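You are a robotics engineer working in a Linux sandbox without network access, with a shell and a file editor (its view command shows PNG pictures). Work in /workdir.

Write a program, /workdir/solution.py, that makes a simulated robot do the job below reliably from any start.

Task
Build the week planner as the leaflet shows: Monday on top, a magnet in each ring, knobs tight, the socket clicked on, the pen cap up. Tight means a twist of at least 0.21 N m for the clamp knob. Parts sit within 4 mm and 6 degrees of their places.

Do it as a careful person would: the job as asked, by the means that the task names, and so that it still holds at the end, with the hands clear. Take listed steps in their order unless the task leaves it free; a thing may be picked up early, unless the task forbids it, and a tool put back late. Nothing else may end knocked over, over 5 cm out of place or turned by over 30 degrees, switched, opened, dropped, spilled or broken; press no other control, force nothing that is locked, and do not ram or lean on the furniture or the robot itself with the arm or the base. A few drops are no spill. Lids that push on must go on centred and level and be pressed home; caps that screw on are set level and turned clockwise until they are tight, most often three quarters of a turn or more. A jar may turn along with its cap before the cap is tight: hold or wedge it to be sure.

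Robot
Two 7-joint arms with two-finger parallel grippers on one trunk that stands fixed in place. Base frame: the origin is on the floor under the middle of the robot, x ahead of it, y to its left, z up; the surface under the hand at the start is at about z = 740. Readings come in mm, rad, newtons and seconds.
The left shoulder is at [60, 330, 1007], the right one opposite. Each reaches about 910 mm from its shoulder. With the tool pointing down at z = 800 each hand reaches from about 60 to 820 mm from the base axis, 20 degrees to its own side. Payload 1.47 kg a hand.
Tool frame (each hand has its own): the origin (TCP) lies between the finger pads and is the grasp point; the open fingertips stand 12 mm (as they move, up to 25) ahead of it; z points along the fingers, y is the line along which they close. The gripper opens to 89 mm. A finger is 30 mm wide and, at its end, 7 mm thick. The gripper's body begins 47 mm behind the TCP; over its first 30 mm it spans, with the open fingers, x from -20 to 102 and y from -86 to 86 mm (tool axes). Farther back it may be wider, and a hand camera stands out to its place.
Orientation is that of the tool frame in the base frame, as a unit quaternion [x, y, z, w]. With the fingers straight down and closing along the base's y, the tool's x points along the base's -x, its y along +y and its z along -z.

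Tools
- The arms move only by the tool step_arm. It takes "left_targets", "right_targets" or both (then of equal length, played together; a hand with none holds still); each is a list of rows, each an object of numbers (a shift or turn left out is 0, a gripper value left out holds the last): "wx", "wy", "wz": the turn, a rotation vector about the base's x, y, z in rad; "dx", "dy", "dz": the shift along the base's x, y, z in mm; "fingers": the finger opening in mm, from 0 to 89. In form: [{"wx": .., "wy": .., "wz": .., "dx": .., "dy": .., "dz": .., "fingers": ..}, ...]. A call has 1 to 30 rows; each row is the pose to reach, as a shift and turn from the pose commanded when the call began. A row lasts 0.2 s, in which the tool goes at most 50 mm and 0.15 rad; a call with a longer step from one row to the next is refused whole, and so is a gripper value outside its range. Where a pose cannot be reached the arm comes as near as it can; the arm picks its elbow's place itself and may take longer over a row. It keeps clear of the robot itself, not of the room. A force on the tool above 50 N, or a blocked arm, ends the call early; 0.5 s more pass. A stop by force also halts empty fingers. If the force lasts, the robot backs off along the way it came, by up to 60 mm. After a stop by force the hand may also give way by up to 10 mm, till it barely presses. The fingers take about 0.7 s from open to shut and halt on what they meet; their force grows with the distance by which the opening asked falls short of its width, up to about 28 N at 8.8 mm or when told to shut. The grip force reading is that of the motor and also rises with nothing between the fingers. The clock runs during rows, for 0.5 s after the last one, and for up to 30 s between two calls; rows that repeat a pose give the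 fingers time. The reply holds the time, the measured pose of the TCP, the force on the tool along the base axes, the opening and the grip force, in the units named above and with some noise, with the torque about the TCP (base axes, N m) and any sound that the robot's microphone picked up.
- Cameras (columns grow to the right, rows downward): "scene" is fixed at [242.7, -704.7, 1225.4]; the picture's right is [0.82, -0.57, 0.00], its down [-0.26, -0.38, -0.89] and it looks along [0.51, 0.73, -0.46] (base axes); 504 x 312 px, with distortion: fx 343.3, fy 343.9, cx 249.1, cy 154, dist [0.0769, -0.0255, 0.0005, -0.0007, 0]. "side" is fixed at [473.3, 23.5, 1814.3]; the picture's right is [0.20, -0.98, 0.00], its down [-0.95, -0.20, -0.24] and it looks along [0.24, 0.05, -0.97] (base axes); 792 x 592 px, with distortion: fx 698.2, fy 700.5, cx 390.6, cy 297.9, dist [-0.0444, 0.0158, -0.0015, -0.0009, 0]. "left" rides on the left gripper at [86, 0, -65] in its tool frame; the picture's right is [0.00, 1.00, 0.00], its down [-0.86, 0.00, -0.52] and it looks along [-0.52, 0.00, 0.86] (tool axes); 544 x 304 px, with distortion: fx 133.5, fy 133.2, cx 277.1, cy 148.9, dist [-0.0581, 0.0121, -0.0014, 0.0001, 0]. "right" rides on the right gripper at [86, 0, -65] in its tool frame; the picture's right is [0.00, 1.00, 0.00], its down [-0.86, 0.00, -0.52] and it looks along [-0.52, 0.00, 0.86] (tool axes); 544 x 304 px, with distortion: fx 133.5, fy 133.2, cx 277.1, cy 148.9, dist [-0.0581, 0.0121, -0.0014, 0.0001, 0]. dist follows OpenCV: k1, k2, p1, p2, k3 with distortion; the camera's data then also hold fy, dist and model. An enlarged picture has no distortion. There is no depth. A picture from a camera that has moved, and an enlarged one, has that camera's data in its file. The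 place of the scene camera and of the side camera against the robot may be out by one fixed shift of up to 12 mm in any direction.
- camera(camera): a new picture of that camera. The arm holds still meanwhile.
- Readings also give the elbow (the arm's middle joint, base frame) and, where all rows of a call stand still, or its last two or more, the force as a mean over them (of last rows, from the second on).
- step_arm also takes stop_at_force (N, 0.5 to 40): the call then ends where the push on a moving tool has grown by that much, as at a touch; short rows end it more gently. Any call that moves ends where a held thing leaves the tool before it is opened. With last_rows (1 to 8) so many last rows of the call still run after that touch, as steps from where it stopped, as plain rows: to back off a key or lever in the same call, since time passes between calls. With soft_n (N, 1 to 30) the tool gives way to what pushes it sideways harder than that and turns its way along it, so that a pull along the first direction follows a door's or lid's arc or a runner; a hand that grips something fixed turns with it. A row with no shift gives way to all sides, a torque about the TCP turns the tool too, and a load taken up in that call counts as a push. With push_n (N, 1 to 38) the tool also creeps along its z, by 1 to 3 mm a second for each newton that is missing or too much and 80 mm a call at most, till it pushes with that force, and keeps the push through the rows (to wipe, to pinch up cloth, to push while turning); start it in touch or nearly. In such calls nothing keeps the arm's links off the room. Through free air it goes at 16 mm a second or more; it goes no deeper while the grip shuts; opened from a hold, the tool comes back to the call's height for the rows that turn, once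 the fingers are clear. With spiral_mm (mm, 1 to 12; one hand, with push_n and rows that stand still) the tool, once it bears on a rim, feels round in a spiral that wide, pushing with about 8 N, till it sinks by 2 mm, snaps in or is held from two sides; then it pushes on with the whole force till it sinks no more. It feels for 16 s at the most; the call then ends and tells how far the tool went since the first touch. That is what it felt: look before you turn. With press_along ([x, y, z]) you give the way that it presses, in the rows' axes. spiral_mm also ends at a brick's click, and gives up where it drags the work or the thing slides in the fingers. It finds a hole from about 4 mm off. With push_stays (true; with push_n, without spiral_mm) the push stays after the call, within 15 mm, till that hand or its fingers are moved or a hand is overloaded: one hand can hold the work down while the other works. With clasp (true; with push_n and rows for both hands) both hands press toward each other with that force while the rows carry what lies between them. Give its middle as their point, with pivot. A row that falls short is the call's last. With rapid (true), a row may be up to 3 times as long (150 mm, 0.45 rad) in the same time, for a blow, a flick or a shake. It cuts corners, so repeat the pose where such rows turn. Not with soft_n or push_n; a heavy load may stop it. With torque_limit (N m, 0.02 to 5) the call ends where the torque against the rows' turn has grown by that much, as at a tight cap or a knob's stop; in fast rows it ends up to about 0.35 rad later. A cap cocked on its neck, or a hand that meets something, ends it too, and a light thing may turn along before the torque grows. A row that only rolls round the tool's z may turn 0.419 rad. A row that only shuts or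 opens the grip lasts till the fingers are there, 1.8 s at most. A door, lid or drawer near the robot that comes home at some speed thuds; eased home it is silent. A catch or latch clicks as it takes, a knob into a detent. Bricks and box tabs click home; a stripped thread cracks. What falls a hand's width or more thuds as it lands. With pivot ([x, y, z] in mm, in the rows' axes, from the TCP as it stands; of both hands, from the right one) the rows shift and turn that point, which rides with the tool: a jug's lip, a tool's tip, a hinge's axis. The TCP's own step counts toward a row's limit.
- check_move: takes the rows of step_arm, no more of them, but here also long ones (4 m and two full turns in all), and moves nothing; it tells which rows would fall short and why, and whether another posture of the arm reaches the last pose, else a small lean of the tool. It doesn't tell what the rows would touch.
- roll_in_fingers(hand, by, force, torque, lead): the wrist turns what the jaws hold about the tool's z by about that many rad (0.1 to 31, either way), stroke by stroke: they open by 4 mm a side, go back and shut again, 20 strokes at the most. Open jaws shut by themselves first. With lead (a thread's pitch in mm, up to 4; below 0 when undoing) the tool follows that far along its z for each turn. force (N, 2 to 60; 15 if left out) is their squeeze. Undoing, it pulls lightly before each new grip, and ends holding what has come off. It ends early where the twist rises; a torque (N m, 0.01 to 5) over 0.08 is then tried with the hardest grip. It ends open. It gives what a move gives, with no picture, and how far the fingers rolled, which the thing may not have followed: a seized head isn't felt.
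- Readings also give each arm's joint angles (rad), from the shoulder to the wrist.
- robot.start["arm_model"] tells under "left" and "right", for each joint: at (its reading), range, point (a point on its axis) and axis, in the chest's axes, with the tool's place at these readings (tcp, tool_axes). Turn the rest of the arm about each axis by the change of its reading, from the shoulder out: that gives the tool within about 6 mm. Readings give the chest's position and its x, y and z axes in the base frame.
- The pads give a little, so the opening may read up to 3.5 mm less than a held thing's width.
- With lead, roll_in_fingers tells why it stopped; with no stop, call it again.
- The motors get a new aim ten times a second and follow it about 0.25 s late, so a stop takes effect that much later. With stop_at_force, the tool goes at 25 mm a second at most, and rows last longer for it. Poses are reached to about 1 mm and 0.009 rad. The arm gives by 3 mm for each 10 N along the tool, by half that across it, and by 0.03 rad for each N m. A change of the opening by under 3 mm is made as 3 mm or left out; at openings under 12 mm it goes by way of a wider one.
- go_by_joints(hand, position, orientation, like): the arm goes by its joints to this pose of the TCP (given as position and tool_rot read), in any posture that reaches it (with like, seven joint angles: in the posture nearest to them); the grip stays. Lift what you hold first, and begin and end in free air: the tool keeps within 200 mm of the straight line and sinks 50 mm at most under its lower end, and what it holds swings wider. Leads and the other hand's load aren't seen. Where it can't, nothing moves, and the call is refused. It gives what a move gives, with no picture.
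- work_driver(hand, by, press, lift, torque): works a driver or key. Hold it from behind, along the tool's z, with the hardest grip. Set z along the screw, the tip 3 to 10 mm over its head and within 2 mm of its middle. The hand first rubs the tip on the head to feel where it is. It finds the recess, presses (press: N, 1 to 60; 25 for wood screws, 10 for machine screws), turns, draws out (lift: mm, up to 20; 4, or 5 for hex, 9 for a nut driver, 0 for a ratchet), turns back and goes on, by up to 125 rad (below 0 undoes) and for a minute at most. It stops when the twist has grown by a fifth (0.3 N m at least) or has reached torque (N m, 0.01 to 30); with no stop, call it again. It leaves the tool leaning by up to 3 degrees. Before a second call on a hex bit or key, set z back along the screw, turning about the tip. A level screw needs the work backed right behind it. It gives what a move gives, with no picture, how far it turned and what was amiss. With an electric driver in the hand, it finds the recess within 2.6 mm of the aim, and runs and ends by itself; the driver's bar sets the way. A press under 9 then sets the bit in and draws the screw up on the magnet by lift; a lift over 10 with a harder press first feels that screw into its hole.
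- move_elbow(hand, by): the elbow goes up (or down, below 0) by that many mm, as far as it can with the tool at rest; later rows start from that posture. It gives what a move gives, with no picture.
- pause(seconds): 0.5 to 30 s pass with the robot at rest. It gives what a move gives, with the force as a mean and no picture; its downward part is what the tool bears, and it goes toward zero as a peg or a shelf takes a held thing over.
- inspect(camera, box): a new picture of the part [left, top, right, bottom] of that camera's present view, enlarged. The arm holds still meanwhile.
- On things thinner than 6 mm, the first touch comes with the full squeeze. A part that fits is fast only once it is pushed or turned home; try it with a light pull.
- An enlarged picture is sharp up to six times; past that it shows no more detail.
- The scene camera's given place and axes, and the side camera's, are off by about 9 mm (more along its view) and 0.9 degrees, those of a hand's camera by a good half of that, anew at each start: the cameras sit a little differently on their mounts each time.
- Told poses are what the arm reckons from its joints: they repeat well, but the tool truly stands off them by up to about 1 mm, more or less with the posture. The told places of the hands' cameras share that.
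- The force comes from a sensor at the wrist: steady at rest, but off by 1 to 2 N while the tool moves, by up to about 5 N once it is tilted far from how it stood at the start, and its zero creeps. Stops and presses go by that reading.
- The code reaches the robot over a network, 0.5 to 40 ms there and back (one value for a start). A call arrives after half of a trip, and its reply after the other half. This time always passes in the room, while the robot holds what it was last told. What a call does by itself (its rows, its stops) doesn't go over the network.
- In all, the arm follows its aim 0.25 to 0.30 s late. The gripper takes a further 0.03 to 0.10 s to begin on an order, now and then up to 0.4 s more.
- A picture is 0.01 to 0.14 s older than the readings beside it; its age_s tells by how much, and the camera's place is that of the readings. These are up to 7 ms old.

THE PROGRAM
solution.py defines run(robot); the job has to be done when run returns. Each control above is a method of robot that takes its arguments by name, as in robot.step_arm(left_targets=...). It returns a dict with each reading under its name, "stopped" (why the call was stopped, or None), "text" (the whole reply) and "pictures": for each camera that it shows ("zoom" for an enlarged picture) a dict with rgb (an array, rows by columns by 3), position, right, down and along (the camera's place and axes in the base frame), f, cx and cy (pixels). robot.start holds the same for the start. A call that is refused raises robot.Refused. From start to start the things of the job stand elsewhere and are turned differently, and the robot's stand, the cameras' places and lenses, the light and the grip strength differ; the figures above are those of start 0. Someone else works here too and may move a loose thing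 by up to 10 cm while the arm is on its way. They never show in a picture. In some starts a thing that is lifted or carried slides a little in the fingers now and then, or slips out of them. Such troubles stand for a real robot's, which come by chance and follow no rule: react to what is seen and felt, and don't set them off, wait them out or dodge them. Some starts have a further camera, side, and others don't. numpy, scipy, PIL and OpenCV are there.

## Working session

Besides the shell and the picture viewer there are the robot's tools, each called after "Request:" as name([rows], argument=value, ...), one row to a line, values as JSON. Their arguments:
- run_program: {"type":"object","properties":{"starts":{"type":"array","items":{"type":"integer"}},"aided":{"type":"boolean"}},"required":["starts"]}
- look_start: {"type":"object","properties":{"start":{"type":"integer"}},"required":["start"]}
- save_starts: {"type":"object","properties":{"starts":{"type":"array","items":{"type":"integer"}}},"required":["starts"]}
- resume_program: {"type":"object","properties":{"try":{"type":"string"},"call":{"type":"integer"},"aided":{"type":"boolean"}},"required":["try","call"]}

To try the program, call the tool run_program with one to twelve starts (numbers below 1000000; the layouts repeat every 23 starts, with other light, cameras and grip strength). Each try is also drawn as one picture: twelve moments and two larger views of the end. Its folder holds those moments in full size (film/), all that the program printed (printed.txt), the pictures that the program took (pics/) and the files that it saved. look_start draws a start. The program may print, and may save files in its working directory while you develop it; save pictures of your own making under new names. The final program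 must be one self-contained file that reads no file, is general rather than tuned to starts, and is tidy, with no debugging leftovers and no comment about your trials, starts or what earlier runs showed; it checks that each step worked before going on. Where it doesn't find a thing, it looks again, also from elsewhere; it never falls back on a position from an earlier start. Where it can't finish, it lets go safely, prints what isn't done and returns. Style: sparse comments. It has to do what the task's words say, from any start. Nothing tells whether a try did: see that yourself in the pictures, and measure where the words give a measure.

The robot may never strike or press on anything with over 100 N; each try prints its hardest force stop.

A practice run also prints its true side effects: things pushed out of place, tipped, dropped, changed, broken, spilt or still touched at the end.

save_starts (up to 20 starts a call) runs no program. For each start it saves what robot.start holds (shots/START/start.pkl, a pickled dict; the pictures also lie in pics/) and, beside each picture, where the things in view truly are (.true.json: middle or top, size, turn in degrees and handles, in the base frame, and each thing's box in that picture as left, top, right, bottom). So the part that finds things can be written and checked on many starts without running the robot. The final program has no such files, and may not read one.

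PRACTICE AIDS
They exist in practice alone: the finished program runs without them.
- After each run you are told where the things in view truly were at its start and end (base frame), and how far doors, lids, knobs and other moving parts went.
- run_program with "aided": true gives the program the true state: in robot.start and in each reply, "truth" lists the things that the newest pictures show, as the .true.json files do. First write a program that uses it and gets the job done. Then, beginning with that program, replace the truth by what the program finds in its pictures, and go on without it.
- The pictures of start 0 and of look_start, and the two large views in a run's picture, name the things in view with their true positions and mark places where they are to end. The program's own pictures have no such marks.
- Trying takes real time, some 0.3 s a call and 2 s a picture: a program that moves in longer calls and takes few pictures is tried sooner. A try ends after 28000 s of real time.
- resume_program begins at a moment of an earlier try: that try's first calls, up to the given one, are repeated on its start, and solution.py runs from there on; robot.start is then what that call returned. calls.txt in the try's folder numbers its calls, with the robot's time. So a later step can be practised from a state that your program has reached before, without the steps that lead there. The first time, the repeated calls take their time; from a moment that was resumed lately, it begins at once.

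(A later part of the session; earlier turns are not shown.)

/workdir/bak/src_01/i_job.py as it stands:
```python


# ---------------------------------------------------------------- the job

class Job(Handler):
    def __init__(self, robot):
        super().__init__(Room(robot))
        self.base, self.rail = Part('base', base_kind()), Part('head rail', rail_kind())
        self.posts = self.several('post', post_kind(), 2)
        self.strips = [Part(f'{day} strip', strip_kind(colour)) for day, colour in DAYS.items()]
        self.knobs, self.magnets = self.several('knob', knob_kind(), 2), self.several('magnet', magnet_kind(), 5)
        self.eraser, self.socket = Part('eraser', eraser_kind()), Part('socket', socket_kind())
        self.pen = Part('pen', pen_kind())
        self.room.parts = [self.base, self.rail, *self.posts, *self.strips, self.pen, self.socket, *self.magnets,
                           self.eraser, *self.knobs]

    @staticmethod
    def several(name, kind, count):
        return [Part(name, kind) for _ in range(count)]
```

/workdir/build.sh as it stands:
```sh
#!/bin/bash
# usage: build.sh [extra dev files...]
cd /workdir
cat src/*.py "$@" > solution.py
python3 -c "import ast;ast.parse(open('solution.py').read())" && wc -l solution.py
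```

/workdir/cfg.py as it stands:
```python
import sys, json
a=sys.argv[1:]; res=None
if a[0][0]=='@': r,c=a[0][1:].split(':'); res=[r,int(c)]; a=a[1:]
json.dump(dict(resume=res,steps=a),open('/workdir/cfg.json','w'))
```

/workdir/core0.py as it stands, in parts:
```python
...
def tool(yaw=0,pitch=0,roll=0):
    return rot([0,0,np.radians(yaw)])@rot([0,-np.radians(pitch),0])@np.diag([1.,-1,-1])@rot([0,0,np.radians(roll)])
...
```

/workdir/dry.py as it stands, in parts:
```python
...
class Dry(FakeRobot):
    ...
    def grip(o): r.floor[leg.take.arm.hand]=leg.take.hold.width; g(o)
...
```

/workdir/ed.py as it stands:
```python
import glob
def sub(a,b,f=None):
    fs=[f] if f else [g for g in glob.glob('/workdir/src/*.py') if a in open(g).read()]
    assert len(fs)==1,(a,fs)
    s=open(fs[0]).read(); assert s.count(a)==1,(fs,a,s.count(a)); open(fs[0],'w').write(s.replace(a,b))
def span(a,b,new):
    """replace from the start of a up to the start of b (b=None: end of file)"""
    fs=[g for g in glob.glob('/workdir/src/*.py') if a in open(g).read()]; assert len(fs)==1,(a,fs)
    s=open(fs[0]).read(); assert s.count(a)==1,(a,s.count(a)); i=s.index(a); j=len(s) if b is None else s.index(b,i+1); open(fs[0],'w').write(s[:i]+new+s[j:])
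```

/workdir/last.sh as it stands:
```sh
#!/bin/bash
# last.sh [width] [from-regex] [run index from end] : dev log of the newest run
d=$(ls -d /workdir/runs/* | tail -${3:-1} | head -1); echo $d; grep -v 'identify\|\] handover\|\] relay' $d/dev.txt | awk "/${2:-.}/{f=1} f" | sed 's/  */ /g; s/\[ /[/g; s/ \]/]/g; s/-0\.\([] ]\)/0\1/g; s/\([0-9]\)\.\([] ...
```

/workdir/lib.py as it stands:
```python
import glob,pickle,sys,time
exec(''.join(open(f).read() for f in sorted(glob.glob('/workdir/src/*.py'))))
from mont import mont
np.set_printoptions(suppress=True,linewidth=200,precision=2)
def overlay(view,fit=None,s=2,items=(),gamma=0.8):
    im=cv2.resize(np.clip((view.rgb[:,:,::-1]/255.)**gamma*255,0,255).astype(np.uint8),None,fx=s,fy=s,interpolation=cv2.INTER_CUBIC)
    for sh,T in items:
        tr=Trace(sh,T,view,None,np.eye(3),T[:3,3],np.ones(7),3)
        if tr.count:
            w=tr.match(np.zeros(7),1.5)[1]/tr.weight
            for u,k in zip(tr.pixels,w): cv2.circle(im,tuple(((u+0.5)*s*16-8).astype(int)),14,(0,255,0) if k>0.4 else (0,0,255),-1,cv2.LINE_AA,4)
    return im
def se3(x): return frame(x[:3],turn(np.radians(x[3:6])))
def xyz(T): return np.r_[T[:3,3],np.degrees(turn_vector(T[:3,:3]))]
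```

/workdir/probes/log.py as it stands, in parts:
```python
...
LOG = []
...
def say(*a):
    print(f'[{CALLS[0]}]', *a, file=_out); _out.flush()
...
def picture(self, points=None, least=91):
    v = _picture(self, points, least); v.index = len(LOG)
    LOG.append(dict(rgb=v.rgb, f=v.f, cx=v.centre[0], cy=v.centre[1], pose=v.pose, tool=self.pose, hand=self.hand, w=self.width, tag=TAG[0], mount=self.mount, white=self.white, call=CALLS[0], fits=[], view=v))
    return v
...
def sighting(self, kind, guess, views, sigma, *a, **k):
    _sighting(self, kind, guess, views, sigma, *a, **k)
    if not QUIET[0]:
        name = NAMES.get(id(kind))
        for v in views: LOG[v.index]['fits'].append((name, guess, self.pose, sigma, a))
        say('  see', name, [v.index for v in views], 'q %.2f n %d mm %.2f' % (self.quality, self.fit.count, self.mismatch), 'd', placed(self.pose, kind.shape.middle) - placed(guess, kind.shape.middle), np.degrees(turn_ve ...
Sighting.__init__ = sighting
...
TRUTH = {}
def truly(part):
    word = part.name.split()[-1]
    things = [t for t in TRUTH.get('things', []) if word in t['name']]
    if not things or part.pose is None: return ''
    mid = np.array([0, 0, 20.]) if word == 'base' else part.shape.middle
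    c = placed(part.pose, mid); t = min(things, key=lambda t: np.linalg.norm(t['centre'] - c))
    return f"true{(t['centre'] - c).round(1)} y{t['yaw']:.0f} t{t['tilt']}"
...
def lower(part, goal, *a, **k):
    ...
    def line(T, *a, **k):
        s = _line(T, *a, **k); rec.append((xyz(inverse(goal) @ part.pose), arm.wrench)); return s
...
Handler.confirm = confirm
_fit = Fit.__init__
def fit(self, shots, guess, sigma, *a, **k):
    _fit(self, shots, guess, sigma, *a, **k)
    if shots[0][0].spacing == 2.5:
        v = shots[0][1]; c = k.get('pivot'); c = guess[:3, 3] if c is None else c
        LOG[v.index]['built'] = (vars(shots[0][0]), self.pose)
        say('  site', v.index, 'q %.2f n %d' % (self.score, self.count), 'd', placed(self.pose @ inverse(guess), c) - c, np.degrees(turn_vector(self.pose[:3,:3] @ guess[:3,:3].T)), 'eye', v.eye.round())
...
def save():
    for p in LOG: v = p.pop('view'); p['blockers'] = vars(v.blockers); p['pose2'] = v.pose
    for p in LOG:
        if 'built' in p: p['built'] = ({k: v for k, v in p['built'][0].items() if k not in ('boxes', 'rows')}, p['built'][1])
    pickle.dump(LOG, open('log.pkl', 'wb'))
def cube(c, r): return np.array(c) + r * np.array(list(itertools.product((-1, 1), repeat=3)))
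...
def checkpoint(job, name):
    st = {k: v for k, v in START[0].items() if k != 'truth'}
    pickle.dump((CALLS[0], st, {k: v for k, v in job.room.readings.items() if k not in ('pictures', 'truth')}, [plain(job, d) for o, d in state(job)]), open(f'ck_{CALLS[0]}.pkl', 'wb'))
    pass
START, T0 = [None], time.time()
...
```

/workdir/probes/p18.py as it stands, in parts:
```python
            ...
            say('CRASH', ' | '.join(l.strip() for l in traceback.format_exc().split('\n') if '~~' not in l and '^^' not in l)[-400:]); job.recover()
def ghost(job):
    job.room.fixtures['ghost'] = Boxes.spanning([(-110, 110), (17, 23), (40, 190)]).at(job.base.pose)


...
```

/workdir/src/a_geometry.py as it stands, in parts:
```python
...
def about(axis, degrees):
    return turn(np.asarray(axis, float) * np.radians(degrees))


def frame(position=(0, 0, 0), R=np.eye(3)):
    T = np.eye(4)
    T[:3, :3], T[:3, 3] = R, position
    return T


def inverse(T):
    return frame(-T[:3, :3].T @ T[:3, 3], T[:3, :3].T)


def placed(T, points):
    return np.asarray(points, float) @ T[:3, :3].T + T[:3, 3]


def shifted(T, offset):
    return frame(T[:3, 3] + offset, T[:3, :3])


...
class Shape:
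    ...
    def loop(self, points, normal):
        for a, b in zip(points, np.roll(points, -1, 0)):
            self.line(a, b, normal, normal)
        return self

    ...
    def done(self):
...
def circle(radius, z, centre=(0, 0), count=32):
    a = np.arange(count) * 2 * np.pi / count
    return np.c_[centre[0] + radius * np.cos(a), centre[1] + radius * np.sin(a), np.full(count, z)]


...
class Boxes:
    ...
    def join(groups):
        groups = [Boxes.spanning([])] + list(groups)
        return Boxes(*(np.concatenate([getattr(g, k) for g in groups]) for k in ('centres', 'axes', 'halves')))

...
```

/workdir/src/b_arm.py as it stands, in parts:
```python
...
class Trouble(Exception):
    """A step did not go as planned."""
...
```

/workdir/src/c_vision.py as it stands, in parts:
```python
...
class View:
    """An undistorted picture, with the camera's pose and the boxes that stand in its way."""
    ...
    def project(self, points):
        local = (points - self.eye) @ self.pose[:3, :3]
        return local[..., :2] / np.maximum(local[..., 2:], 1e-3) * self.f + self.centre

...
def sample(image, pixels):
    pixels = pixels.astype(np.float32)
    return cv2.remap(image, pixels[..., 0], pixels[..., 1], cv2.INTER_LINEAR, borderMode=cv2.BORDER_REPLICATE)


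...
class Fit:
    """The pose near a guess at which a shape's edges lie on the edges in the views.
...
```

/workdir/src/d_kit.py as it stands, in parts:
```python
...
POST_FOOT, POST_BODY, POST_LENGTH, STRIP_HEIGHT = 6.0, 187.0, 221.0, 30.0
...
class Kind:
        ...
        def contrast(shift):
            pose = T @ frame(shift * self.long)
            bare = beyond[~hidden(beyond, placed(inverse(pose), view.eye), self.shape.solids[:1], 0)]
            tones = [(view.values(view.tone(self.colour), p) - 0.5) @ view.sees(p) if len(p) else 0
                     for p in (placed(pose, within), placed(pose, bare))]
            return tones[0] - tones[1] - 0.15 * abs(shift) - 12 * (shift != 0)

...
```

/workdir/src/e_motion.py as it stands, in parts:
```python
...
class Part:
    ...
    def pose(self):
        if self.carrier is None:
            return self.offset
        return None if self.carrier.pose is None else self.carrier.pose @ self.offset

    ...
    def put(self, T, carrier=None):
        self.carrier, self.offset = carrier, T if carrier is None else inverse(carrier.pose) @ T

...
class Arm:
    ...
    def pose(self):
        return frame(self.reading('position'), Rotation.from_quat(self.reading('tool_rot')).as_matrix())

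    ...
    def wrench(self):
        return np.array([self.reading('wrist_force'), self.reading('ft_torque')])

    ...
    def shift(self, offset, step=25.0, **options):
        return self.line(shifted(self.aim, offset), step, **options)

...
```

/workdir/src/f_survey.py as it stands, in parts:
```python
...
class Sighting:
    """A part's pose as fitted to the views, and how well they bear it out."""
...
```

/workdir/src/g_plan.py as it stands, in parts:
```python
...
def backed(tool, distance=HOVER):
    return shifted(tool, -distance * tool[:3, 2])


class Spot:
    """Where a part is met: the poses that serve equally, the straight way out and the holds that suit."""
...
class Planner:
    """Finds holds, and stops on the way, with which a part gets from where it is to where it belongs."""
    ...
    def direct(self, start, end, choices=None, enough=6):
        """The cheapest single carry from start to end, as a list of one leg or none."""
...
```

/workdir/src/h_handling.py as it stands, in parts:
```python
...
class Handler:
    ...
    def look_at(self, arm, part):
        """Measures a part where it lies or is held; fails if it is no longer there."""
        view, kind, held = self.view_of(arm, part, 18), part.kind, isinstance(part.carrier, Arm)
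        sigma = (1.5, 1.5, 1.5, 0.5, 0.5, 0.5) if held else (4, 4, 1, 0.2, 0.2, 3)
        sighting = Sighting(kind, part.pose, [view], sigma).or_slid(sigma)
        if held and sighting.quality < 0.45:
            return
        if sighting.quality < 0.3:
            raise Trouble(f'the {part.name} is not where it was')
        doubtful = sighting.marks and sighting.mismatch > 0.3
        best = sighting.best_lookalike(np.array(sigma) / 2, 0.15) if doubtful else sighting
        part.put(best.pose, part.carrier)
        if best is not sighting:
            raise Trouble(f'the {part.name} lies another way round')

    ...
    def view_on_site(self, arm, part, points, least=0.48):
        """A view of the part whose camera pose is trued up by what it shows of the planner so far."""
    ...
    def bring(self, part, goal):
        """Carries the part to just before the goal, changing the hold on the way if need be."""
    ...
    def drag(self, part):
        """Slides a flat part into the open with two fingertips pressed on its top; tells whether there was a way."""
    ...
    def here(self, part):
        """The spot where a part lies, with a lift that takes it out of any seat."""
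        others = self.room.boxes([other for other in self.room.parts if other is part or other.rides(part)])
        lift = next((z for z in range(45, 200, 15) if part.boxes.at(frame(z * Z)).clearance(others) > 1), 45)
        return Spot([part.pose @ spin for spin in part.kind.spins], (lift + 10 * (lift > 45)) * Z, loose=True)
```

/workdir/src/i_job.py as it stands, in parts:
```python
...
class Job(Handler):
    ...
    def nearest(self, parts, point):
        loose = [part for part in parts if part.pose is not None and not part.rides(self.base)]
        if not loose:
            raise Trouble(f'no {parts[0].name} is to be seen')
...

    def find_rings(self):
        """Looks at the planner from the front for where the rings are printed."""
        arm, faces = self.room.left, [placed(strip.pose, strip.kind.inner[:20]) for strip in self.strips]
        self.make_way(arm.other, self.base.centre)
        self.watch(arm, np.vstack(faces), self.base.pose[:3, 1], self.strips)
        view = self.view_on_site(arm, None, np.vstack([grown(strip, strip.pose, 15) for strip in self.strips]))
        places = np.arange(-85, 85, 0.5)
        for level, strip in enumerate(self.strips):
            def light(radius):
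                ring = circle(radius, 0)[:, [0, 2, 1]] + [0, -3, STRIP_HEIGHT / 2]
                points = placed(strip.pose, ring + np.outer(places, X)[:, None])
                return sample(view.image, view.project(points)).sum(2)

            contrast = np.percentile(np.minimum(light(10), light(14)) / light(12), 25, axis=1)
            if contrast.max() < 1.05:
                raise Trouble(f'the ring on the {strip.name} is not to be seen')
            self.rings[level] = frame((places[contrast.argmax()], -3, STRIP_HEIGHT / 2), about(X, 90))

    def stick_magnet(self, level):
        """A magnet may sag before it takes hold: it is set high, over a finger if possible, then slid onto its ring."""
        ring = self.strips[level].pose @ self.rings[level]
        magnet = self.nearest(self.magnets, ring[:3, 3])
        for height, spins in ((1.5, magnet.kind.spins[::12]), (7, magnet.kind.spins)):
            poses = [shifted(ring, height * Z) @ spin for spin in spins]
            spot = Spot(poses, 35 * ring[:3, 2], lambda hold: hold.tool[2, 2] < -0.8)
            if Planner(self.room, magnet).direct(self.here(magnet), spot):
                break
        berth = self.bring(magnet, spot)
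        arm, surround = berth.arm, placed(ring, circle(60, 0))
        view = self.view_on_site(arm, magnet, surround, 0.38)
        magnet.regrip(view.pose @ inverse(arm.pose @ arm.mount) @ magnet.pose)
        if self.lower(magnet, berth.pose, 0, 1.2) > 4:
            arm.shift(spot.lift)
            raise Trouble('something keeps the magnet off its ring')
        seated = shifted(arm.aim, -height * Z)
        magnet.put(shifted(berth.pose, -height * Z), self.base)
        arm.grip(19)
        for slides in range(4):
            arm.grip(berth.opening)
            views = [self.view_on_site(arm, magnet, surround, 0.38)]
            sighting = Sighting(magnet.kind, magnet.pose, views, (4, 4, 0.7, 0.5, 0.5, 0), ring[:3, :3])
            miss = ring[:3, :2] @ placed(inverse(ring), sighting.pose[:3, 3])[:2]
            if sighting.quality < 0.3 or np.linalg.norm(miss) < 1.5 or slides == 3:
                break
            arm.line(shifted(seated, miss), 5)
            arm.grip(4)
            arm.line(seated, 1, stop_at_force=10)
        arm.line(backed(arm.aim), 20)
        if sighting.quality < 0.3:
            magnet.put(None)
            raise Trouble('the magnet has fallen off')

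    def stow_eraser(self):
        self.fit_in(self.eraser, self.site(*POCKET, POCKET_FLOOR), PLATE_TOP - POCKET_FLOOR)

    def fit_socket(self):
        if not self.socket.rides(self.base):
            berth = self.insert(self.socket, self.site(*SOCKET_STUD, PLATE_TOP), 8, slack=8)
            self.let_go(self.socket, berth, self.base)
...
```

View /workdir/tmp/m.png

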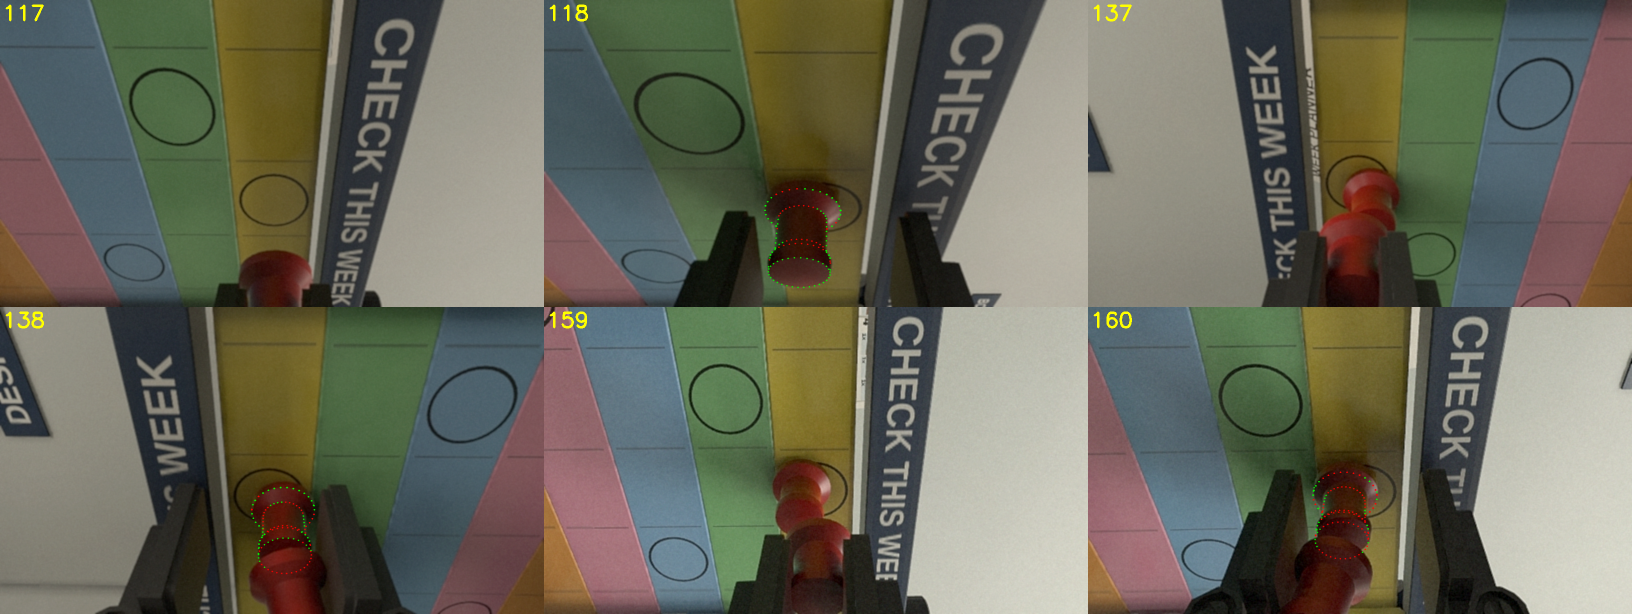

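```bash
cd /workdir; python3 - <<'EOF'
from ed import *
sub("""            self.rings[level] = frame((places[contrast.argmax()], -3, STRIP_HEIGHT / 2), about(X, 90))
""","""            self.rings[level] = frame((places[contrast.argmax()], -3, STRIP_HEIGHT / 2), about(X, 90))
        for level, strip in enumerate(self.strips):
            strip.shape.loop(placed(self.rings[level], circle(12, 0)), -Y).done()
""")
span("    def stick_magnet(self, level):","    def stow_eraser(self):",'''    def stick_magnet(self, level):
        """A magnet may sag before it takes hold, so it is set high, and over a finger where there is room."""
        ring = self.strips[level].pose @ self.rings[level]
        magnet = self.nearest(self.magnets, ring[:3, 3])
        for height, spins in ((4, magnet.kind.spins[::12]), (7, magnet.kind.spins)):
            poses = [shifted(ring, height * Z) @ spin for spin in spins]
            spot = Spot(poses, 35 * ring[:3, 2], lambda hold: hold.tool[2, 2] < -0.8)
            if Planner(self.room, magnet).direct(self.here(magnet), spot):
                break
        berth = self.bring(magnet, spot)
        arm = berth.arm
        self.view_on_site(arm, magnet, placed(ring, circle(70, 0)), 0.38)
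        if self.lower(magnet, berth.pose, 0, 1.2) > 4:
            arm.shift(spot.lift)
            raise Trouble('something keeps the magnet off its ring')
        magnet.put(shifted(berth.pose, -height * Z), self.base)
        try:
            self.centre_magnet(magnet, arm, shifted(arm.aim, -height * Z), berth.opening)
        finally:
            arm.grip(berth.opening)
            arm.line(backed(arm.aim), 20)

    def centre_magnet(self, magnet, arm, seated, opening):
        """Lets go of the magnet, sees where it has stuck and slides it onto its ring."""
        ring = magnet.pose
        arm.grip(19)
        for _ in range(4):
            arm.grip(opening)
            views = [self.view_on_site(arm, magnet, placed(ring, circle(70, 0)), 0.3)]
            sighting = Sighting(magnet.kind, ring, views, (4, 4, 0.7, 0.5, 0.5, 0), ring[:3, :3])
            seen, miss = sighting.quality > 0.12, ring[:3, :2] @ placed(inverse(ring), sighting.pose[:3, 3])[:2]
            if seen and np.linalg.norm(miss) < 1.8:
                return
            arm.line(shifted(seated, miss * seen), 5)
            arm.grip(4)
            if arm.width < 10:
                magnet.put(None)
                raise Trouble('the magnet has fallen off')
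            arm.line(seated, 1, stop_at_force=10)

''')
sub("""        part.put(best.pose, part.carrier)
        if best is not sighting:""","""        sunk = 0 if held else (part.centre - placed(best.pose, part.shape.middle))[2]
        part.put(shifted(best.pose, sunk * Z), part.carrier)
        if best is not sighting:""")
s=open('probes/log.py').read()
s=s.replace("'q %.2f n %d mm %.2f' % (self.quality, self.fit.count, self.mismatch)","'q %.2f s %.2f n %d mm %.2f' % (self.quality, self.fit.score, self.fit.count, self.mismatch)")
s=s.replace("_fit = Fit.__init__","""_cm = Job.centre_magnet
def cm(self, magnet, arm, *a):
    try: return _cm(self, magnet, arm, *a)
    finally: say('  MAGNET', truly(magnet))
Job.centre_magnet = cm
_fit = Fit.__init__""")
open('probes/log.py','w').write(s)
EOF
./build.sh probes/log.py probes/p18.py; python3 cfg.py @034_start12:761 "go(*range(12,21))"
```

```text
2144 solution.py
```

Request:
resume_program(try="034_start12", call=761, aided=true)

```text
start 12: the program ran to its end; ended at 1660 s after 424 calls; force stops 0; side effects: none; picture: runs/035_start12/film.png
truly, at the start (base frame, mm): planner base middle [715.0, 46.0, 760.0], turned -82.0 degrees; grooved post middle [751.0, -145.0, 751.0], turned -98.0 degrees; grooved post middle [706.0, -211.0, 751.0], turned -87.0 degrees; head rail middle [787.0, -288.0, 750.0], turned -1.0 degrees; day strip middle [729.0, 356.0, 759.0], turned -90.0 degrees; pin magnet middle [596.0, 77.0, 751.0], turned -79.0 degrees; day strip middle [578.0, 347.0, 743.0], turned -90.0 degrees; pin magnet middle [561.0, 170.0, 751.0], turned -83.0 degrees; day strip middle [774.0, 380.0, 755.0], turned -89.0 degrees; pin magnet middle [600.0, 124.0, 751.0], turned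 -77.0 degrees; day strip middle [541.0, 359.0, 755.0], turned -96.0 degrees; pin magnet middle [605.0, -17.0, 751.0], turned -118.0 degrees; day strip middle [627.0, 376.0, 759.0], turned -92.0 degrees; pin magnet middle [598.0, -134.0, 751.0], turned -67.0 degrees; planner pen middle [825.0, 320.0, 751.0], turned -180.0 degrees; mini eraser middle [820.0, -369.0, 753.0], turned -25.0 degrees
truly, at the end (base frame, mm): planner base middle [623.0, 43.0, 760.0], turned -90.0 degrees; grooved post middle [644.0, -72.0, 856.0], turned 90.0 degrees; grooved post middle [643.0, 158.0, 856.0], turned -91.0 degrees; head rail middle [643.0, 43.0, 944.0], turned 90.0 degrees; day strip middle [643.0, 43.0, 795.0], turned -90.0 degrees; pin magnet middle [592.0, 18.0, 766.0], turned 91.0 degrees; day strip middle [643.0, 43.0, 825.0], turned -90.0 degrees; pin magnet middle [628.0, 44.0, 884.0], turned 90.0 degrees; day strip middle [643.0, 44.0, 855.0], turned -90.0 degrees; pin magnet middle [628.0, 79.0, 822.0], turned 90.0 degrees; day strip middle [643.0, 44.0, 885.0], turned -90.0 degrees; pin magnet middle [629.0, -27.0, 854.0], turned 90.0 degrees; day strip middle [643.0, 44.0, 915.0], turned -90.0 degrees; pin magnet middle [629.0, 10.0, 916.0], turned -88.0 degrees; planner pen middle [825.0, 320.0, 751.0], turned -180.0 degrees; mini eraser middle [820.0, -369.0, 753.0], turned -25.0 degrees
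```

```bash
cd /workdir; ./last.sh 210 . | awk '/TAKE/{skip=1; print; next} /site/{skip=0} /TROUBLE|STEP|found|CRASH|~/{print; next} !skip' | head -110
```

```text
/workdir/runs/035_start12
[761] STEP 12 finding the rings t 1208 real 1372
[764] site 0 q 0.71 n 571 d [-1.12 -0.71 0.35] [0.01 0.15 -0.23] eye [430 44 964]
[764] TROUBLE the ring on the Monday strip is not to be seen
[780] found 1 6 0.4 
[787] site 7 q 0.70 n 562 d [-0.89 -0.56 0.29] [0.08 0.13 -0.1] eye [430 44 963]
[787] TROUBLE the ring on the Monday strip is not to be seen
[802] found 8 13 0.4 
[809] site 14 q 0.71 n 572 d [-0.99 -0.78 0.33] [0.1 0.04 -0.09] eye [430 44 964]
[809] STEP 13 the Monday magnet t 1266 real 1414
[809] TAKE magnet right c5.2 h[-5 0 40] o36 [590 -134 780] z[0.26 0 -0.97] x[-1 0 -0.3] -> [602 13 918] z[0.97 -0.25 0] x[0.3 1 0]
[830] site 19 q 0.70 n 335 d [-2.8 -0.72 1.29] [0.06 -0.37 -0.14] eye [531 104 920]
[839] lower end [-0.3 0.1 -0.8 -0.1 -0.1 0] F [-2.3 0.1 0.8 0 0 -0.1] steps 9 maxlat 2.3 maxT 0.08 Fz 2:-2 2:-1 -0:1 -1:2
[842] site 20 q 0.66 n 577 d [-1.88 0.63 1.02] [0.15 0.11 -0.41] eye [568 104 920]
[842] see magnet [20] q 0.24 s 0.26 n 150 mm 0.30 d [0.54 0.35 3.13] [0 -0.08 -0.13]
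[847] site 21 q 0.65 n 584 d [-1.99 -0.47 1.28] [0.03 0.03 -0.27] eye [568 105 918]
[847] see magnet [21] q 0.24 s 0.24 n 151 mm 0.30 d [0.56 1.71 1.38] [0 -0.17 -0.1]
[852] site 22 q 0.64 n 569 d [-1.99 -0.37 0.83] [0.13 0.01 -0.26] eye [568 105 916]
[852] see magnet [22] q 0.19 s 0.23 n 151 mm 0.30 d [0.57 1.3 0.96] [0 -0.2 -0.19]
[852] MAGNET true[-1.2 0.8 1.6] y-88 t91
[854] STEP 14 the Tuesday magnet t 1318 real 1475
[854] TAKE magnet left c3.9 h[0 0 33] o36 [681 240 773] z[0 0 -1] x[0.3 -1 0] -> [608 44 888] z[1 0 0] x[0 1 0]
[876] site 27 q 0.76 n 377 d [-1.78 -0.57 -0.68] [0.07 -0.54 0.04] eye [506 130 890]
[884] lower end [0.1 0.3 -0.1 0 0.1 0.1] F [-1.9 1.2 0.8 0 0 0] steps 8 maxlat 1.9 maxT 0.04 Fz 2:-2 -0:2
[887] site 28 q 0.72 n 342 d [-1.05 -0.24 -0.7] [0.04 -0.42 0.03] eye [542 129 891]
[887] see magnet [28] q 0.33 s 0.34 n 148 mm 0.30 d [0.45 0.18 5.09] [0 0.3 -0.06]
[892] site 29 q 0.76 n 332 d [-1.35 -0.97 -0.52] [0.01 -0.17 0.14] eye [541 129 887]
[892] see magnet [29] q 0.38 s 0.38 n 150 mm 0.30 d [0.18 0.87 -0.97] [0 0.24 0.01]
[892] MAGNET true[-1.1 -0.1 -0.3] y90 t90
[894] STEP 15 the Wednesday magnet t 1364 real 1527
[894] TAKE magnet right c3.7 h[0 0 33] o36 [540 -160 773] z[0 0 -1] x[1 0.3 0] -> [608 -28 858] z[1 0 0] x[0 -1 0]
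[915] site 34 q 0.59 n 507 d [-1.36 0.41 0.82] [0.2 -0.15 0.49] eye [517 -108 857]
[923] lower end [-0.3 -0.1 0 0 0.3 0.2] F [-1.7 0.7 0.2 0 0 0] steps 8 maxlat 1.7 maxT 0.03 Fz 0:1 0:2
[926] site 35 q 0.61 n 439 d [-1.08 -0.36 0.93] [0.11 0.35 0.53] eye [553 -108 857]
[926] see magnet [35] q 0.47 s 0.47 n 150 mm 0.30 d [0.11 -0.18 3.03] [0 0 -0.07]
[931] site 36 q 0.60 n 441 d [-1.35 -0.17 0.79] [0.18 0.08 0.54] eye [553 -107 852]
[931] see magnet [36] q 0.51 s 0.51 n 150 mm 0.30 d [0.3 0.24 -1.34] [0 0.18 0]
[931] MAGNET true[-0.5 -0.5 -0.5] y90 t90
[933] STEP 16 the Thursday magnet t 1406 real 1579
[933] TAKE magnet right c4.1 h[0 0 33] o36 [600 -320 774] z[0 0 -1] x[0.7 0.7 0] -> [608 80 828] z[1 0 0] x[0 -1 0]
[952] site 41 q 0.60 n 479 d [-0.12 0.92 0.94] [0.38 -0.39 0.59] eye [516 1 827]
[959] lower end [0.1 0 1.8 -0.2 -0.1 -0.2] F [-1.9 -0.2 1.1 0 -0.1 0] steps 7 maxlat 1.9 maxT 0.17 Fz 2:-1 2:-1 2:2
[962] site 42 q 0.61 n 405 d [-1.22 0.78 1.24] [0.21 -0.2 0.6] eye [551 0 826]
[962] see magnet [42] q 0.45 s 0.45 n 149 mm 0.30 d [-0.22 -0.34 3.2] [0 0.14 -0.15]
[967] site 43 q 0.58 n 401 d [-1.34 0.8 0.69] [-0.02 -0.16 0.5] eye [551 1 823]
[967] see magnet [43] q 0.46 s 0.46 n 149 mm 0.30 d [-0.02 0.05 -4.21] [0 -0.07 -0.08]
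[972] site 44 q 0.61 n 404 d [-1.14 0.6 1.01] [0.23 -0.16 0.37] eye [551 0 822]
[972] see magnet [44] q 0.44 s 0.44 n 150 mm 0.30 d [0.06 -0.27 -3.57] [0 0.01 -0.02]
[977] site 45 q 0.58 n 403 d [-0.71 0.74 0.57] [0.14 -0.6 0.7] eye [551 0 822]
[977] see magnet [45] q 0.42 s 0.42 n 150 mm 0.30 d [-0.11 -0.11 -2.75] [0 0.18 -0.13]
[980] MAGNET true[-1 0 -2.2] y90 t90
[982] STEP 17 the Friday magnet t 1462 real 1682
[982] TAKE magnet right c4.2 h[-3 0 33] o36 [539 -316 773] z[0.07 -0.25 -0.97] x[-0.2 0.9 -0.3] -> [609 9 805] z[0.97 0 -0.26] x[0.3 0 1]
[999] site 50 q 0.50 n 442 d [-1.42 0.03 -0.08] [-0.07 0.17 -0.22] eye [539 6 896]
[1003] lower end [0.2 0.4 1.8 0 -0.3 -0.2] F [0.8 0 -2.6 0.1 0 -0.1] steps 4 maxlat 0.8 maxT 0.11 Fz 
[1006] site 51 q 0.44 n 325 d [-1.56 -0.29 -0.86] [0.34 0.1 0.15] eye [571 7 896]
[1006] see magnet [51] q 0.35 s 0.35 n 166 mm 0.30 d [-0.46 0.38 7.02] [0 0.09 -0.1]
[1011] site 52 q 0.44 n 349 d [-1.05 -0.39 -1.39] [-0.33 -0.06 -0.43] eye [571 8 892]
[1011] see magnet [52] q 0.01 s 0.06 n 152 mm 0.30 d [0 -0.43 5.2] [0 0.03 -0.03]
[1013] TROUBLE the magnet has fallen off
[1013] MAGNET 
[1033] found 53 58 1.1 magn MISSING
[1053] found 53 66 1.9 magn MISSING
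[1053] TROUBLE no magnet is to be seen
[1065] found 67 72 1.1 magn MISSING
[1086] found 67 80 1.9 magn MISSING
[1086] TROUBLE no magnet is to be seen
[1098] found 81 86 1.1 magn MISSING
[1119] found 81 94 1.9 magn MISSING
[1119] TROUBLE no magnet is to be seen
[1131] found 95 100 1.1 magn MISSING
[1152] found 95 108 1.9 magn MISSING
[1152] TROUBLE no magnet is to be seen
[1164] found 109 114 1.1 magn MISSING
[1185] found 109 122 1.9 magn MISSING
[1185] TROUBLE no magnet is to be seen
[1185] CRASH cent call last): | File "solution.py", line 2104, in go | try: job.attempt(step, *a) | File "solution.py", line 1546, in attempt | return step(*arguments) | File "solution.py", line 1852, in stick_
```

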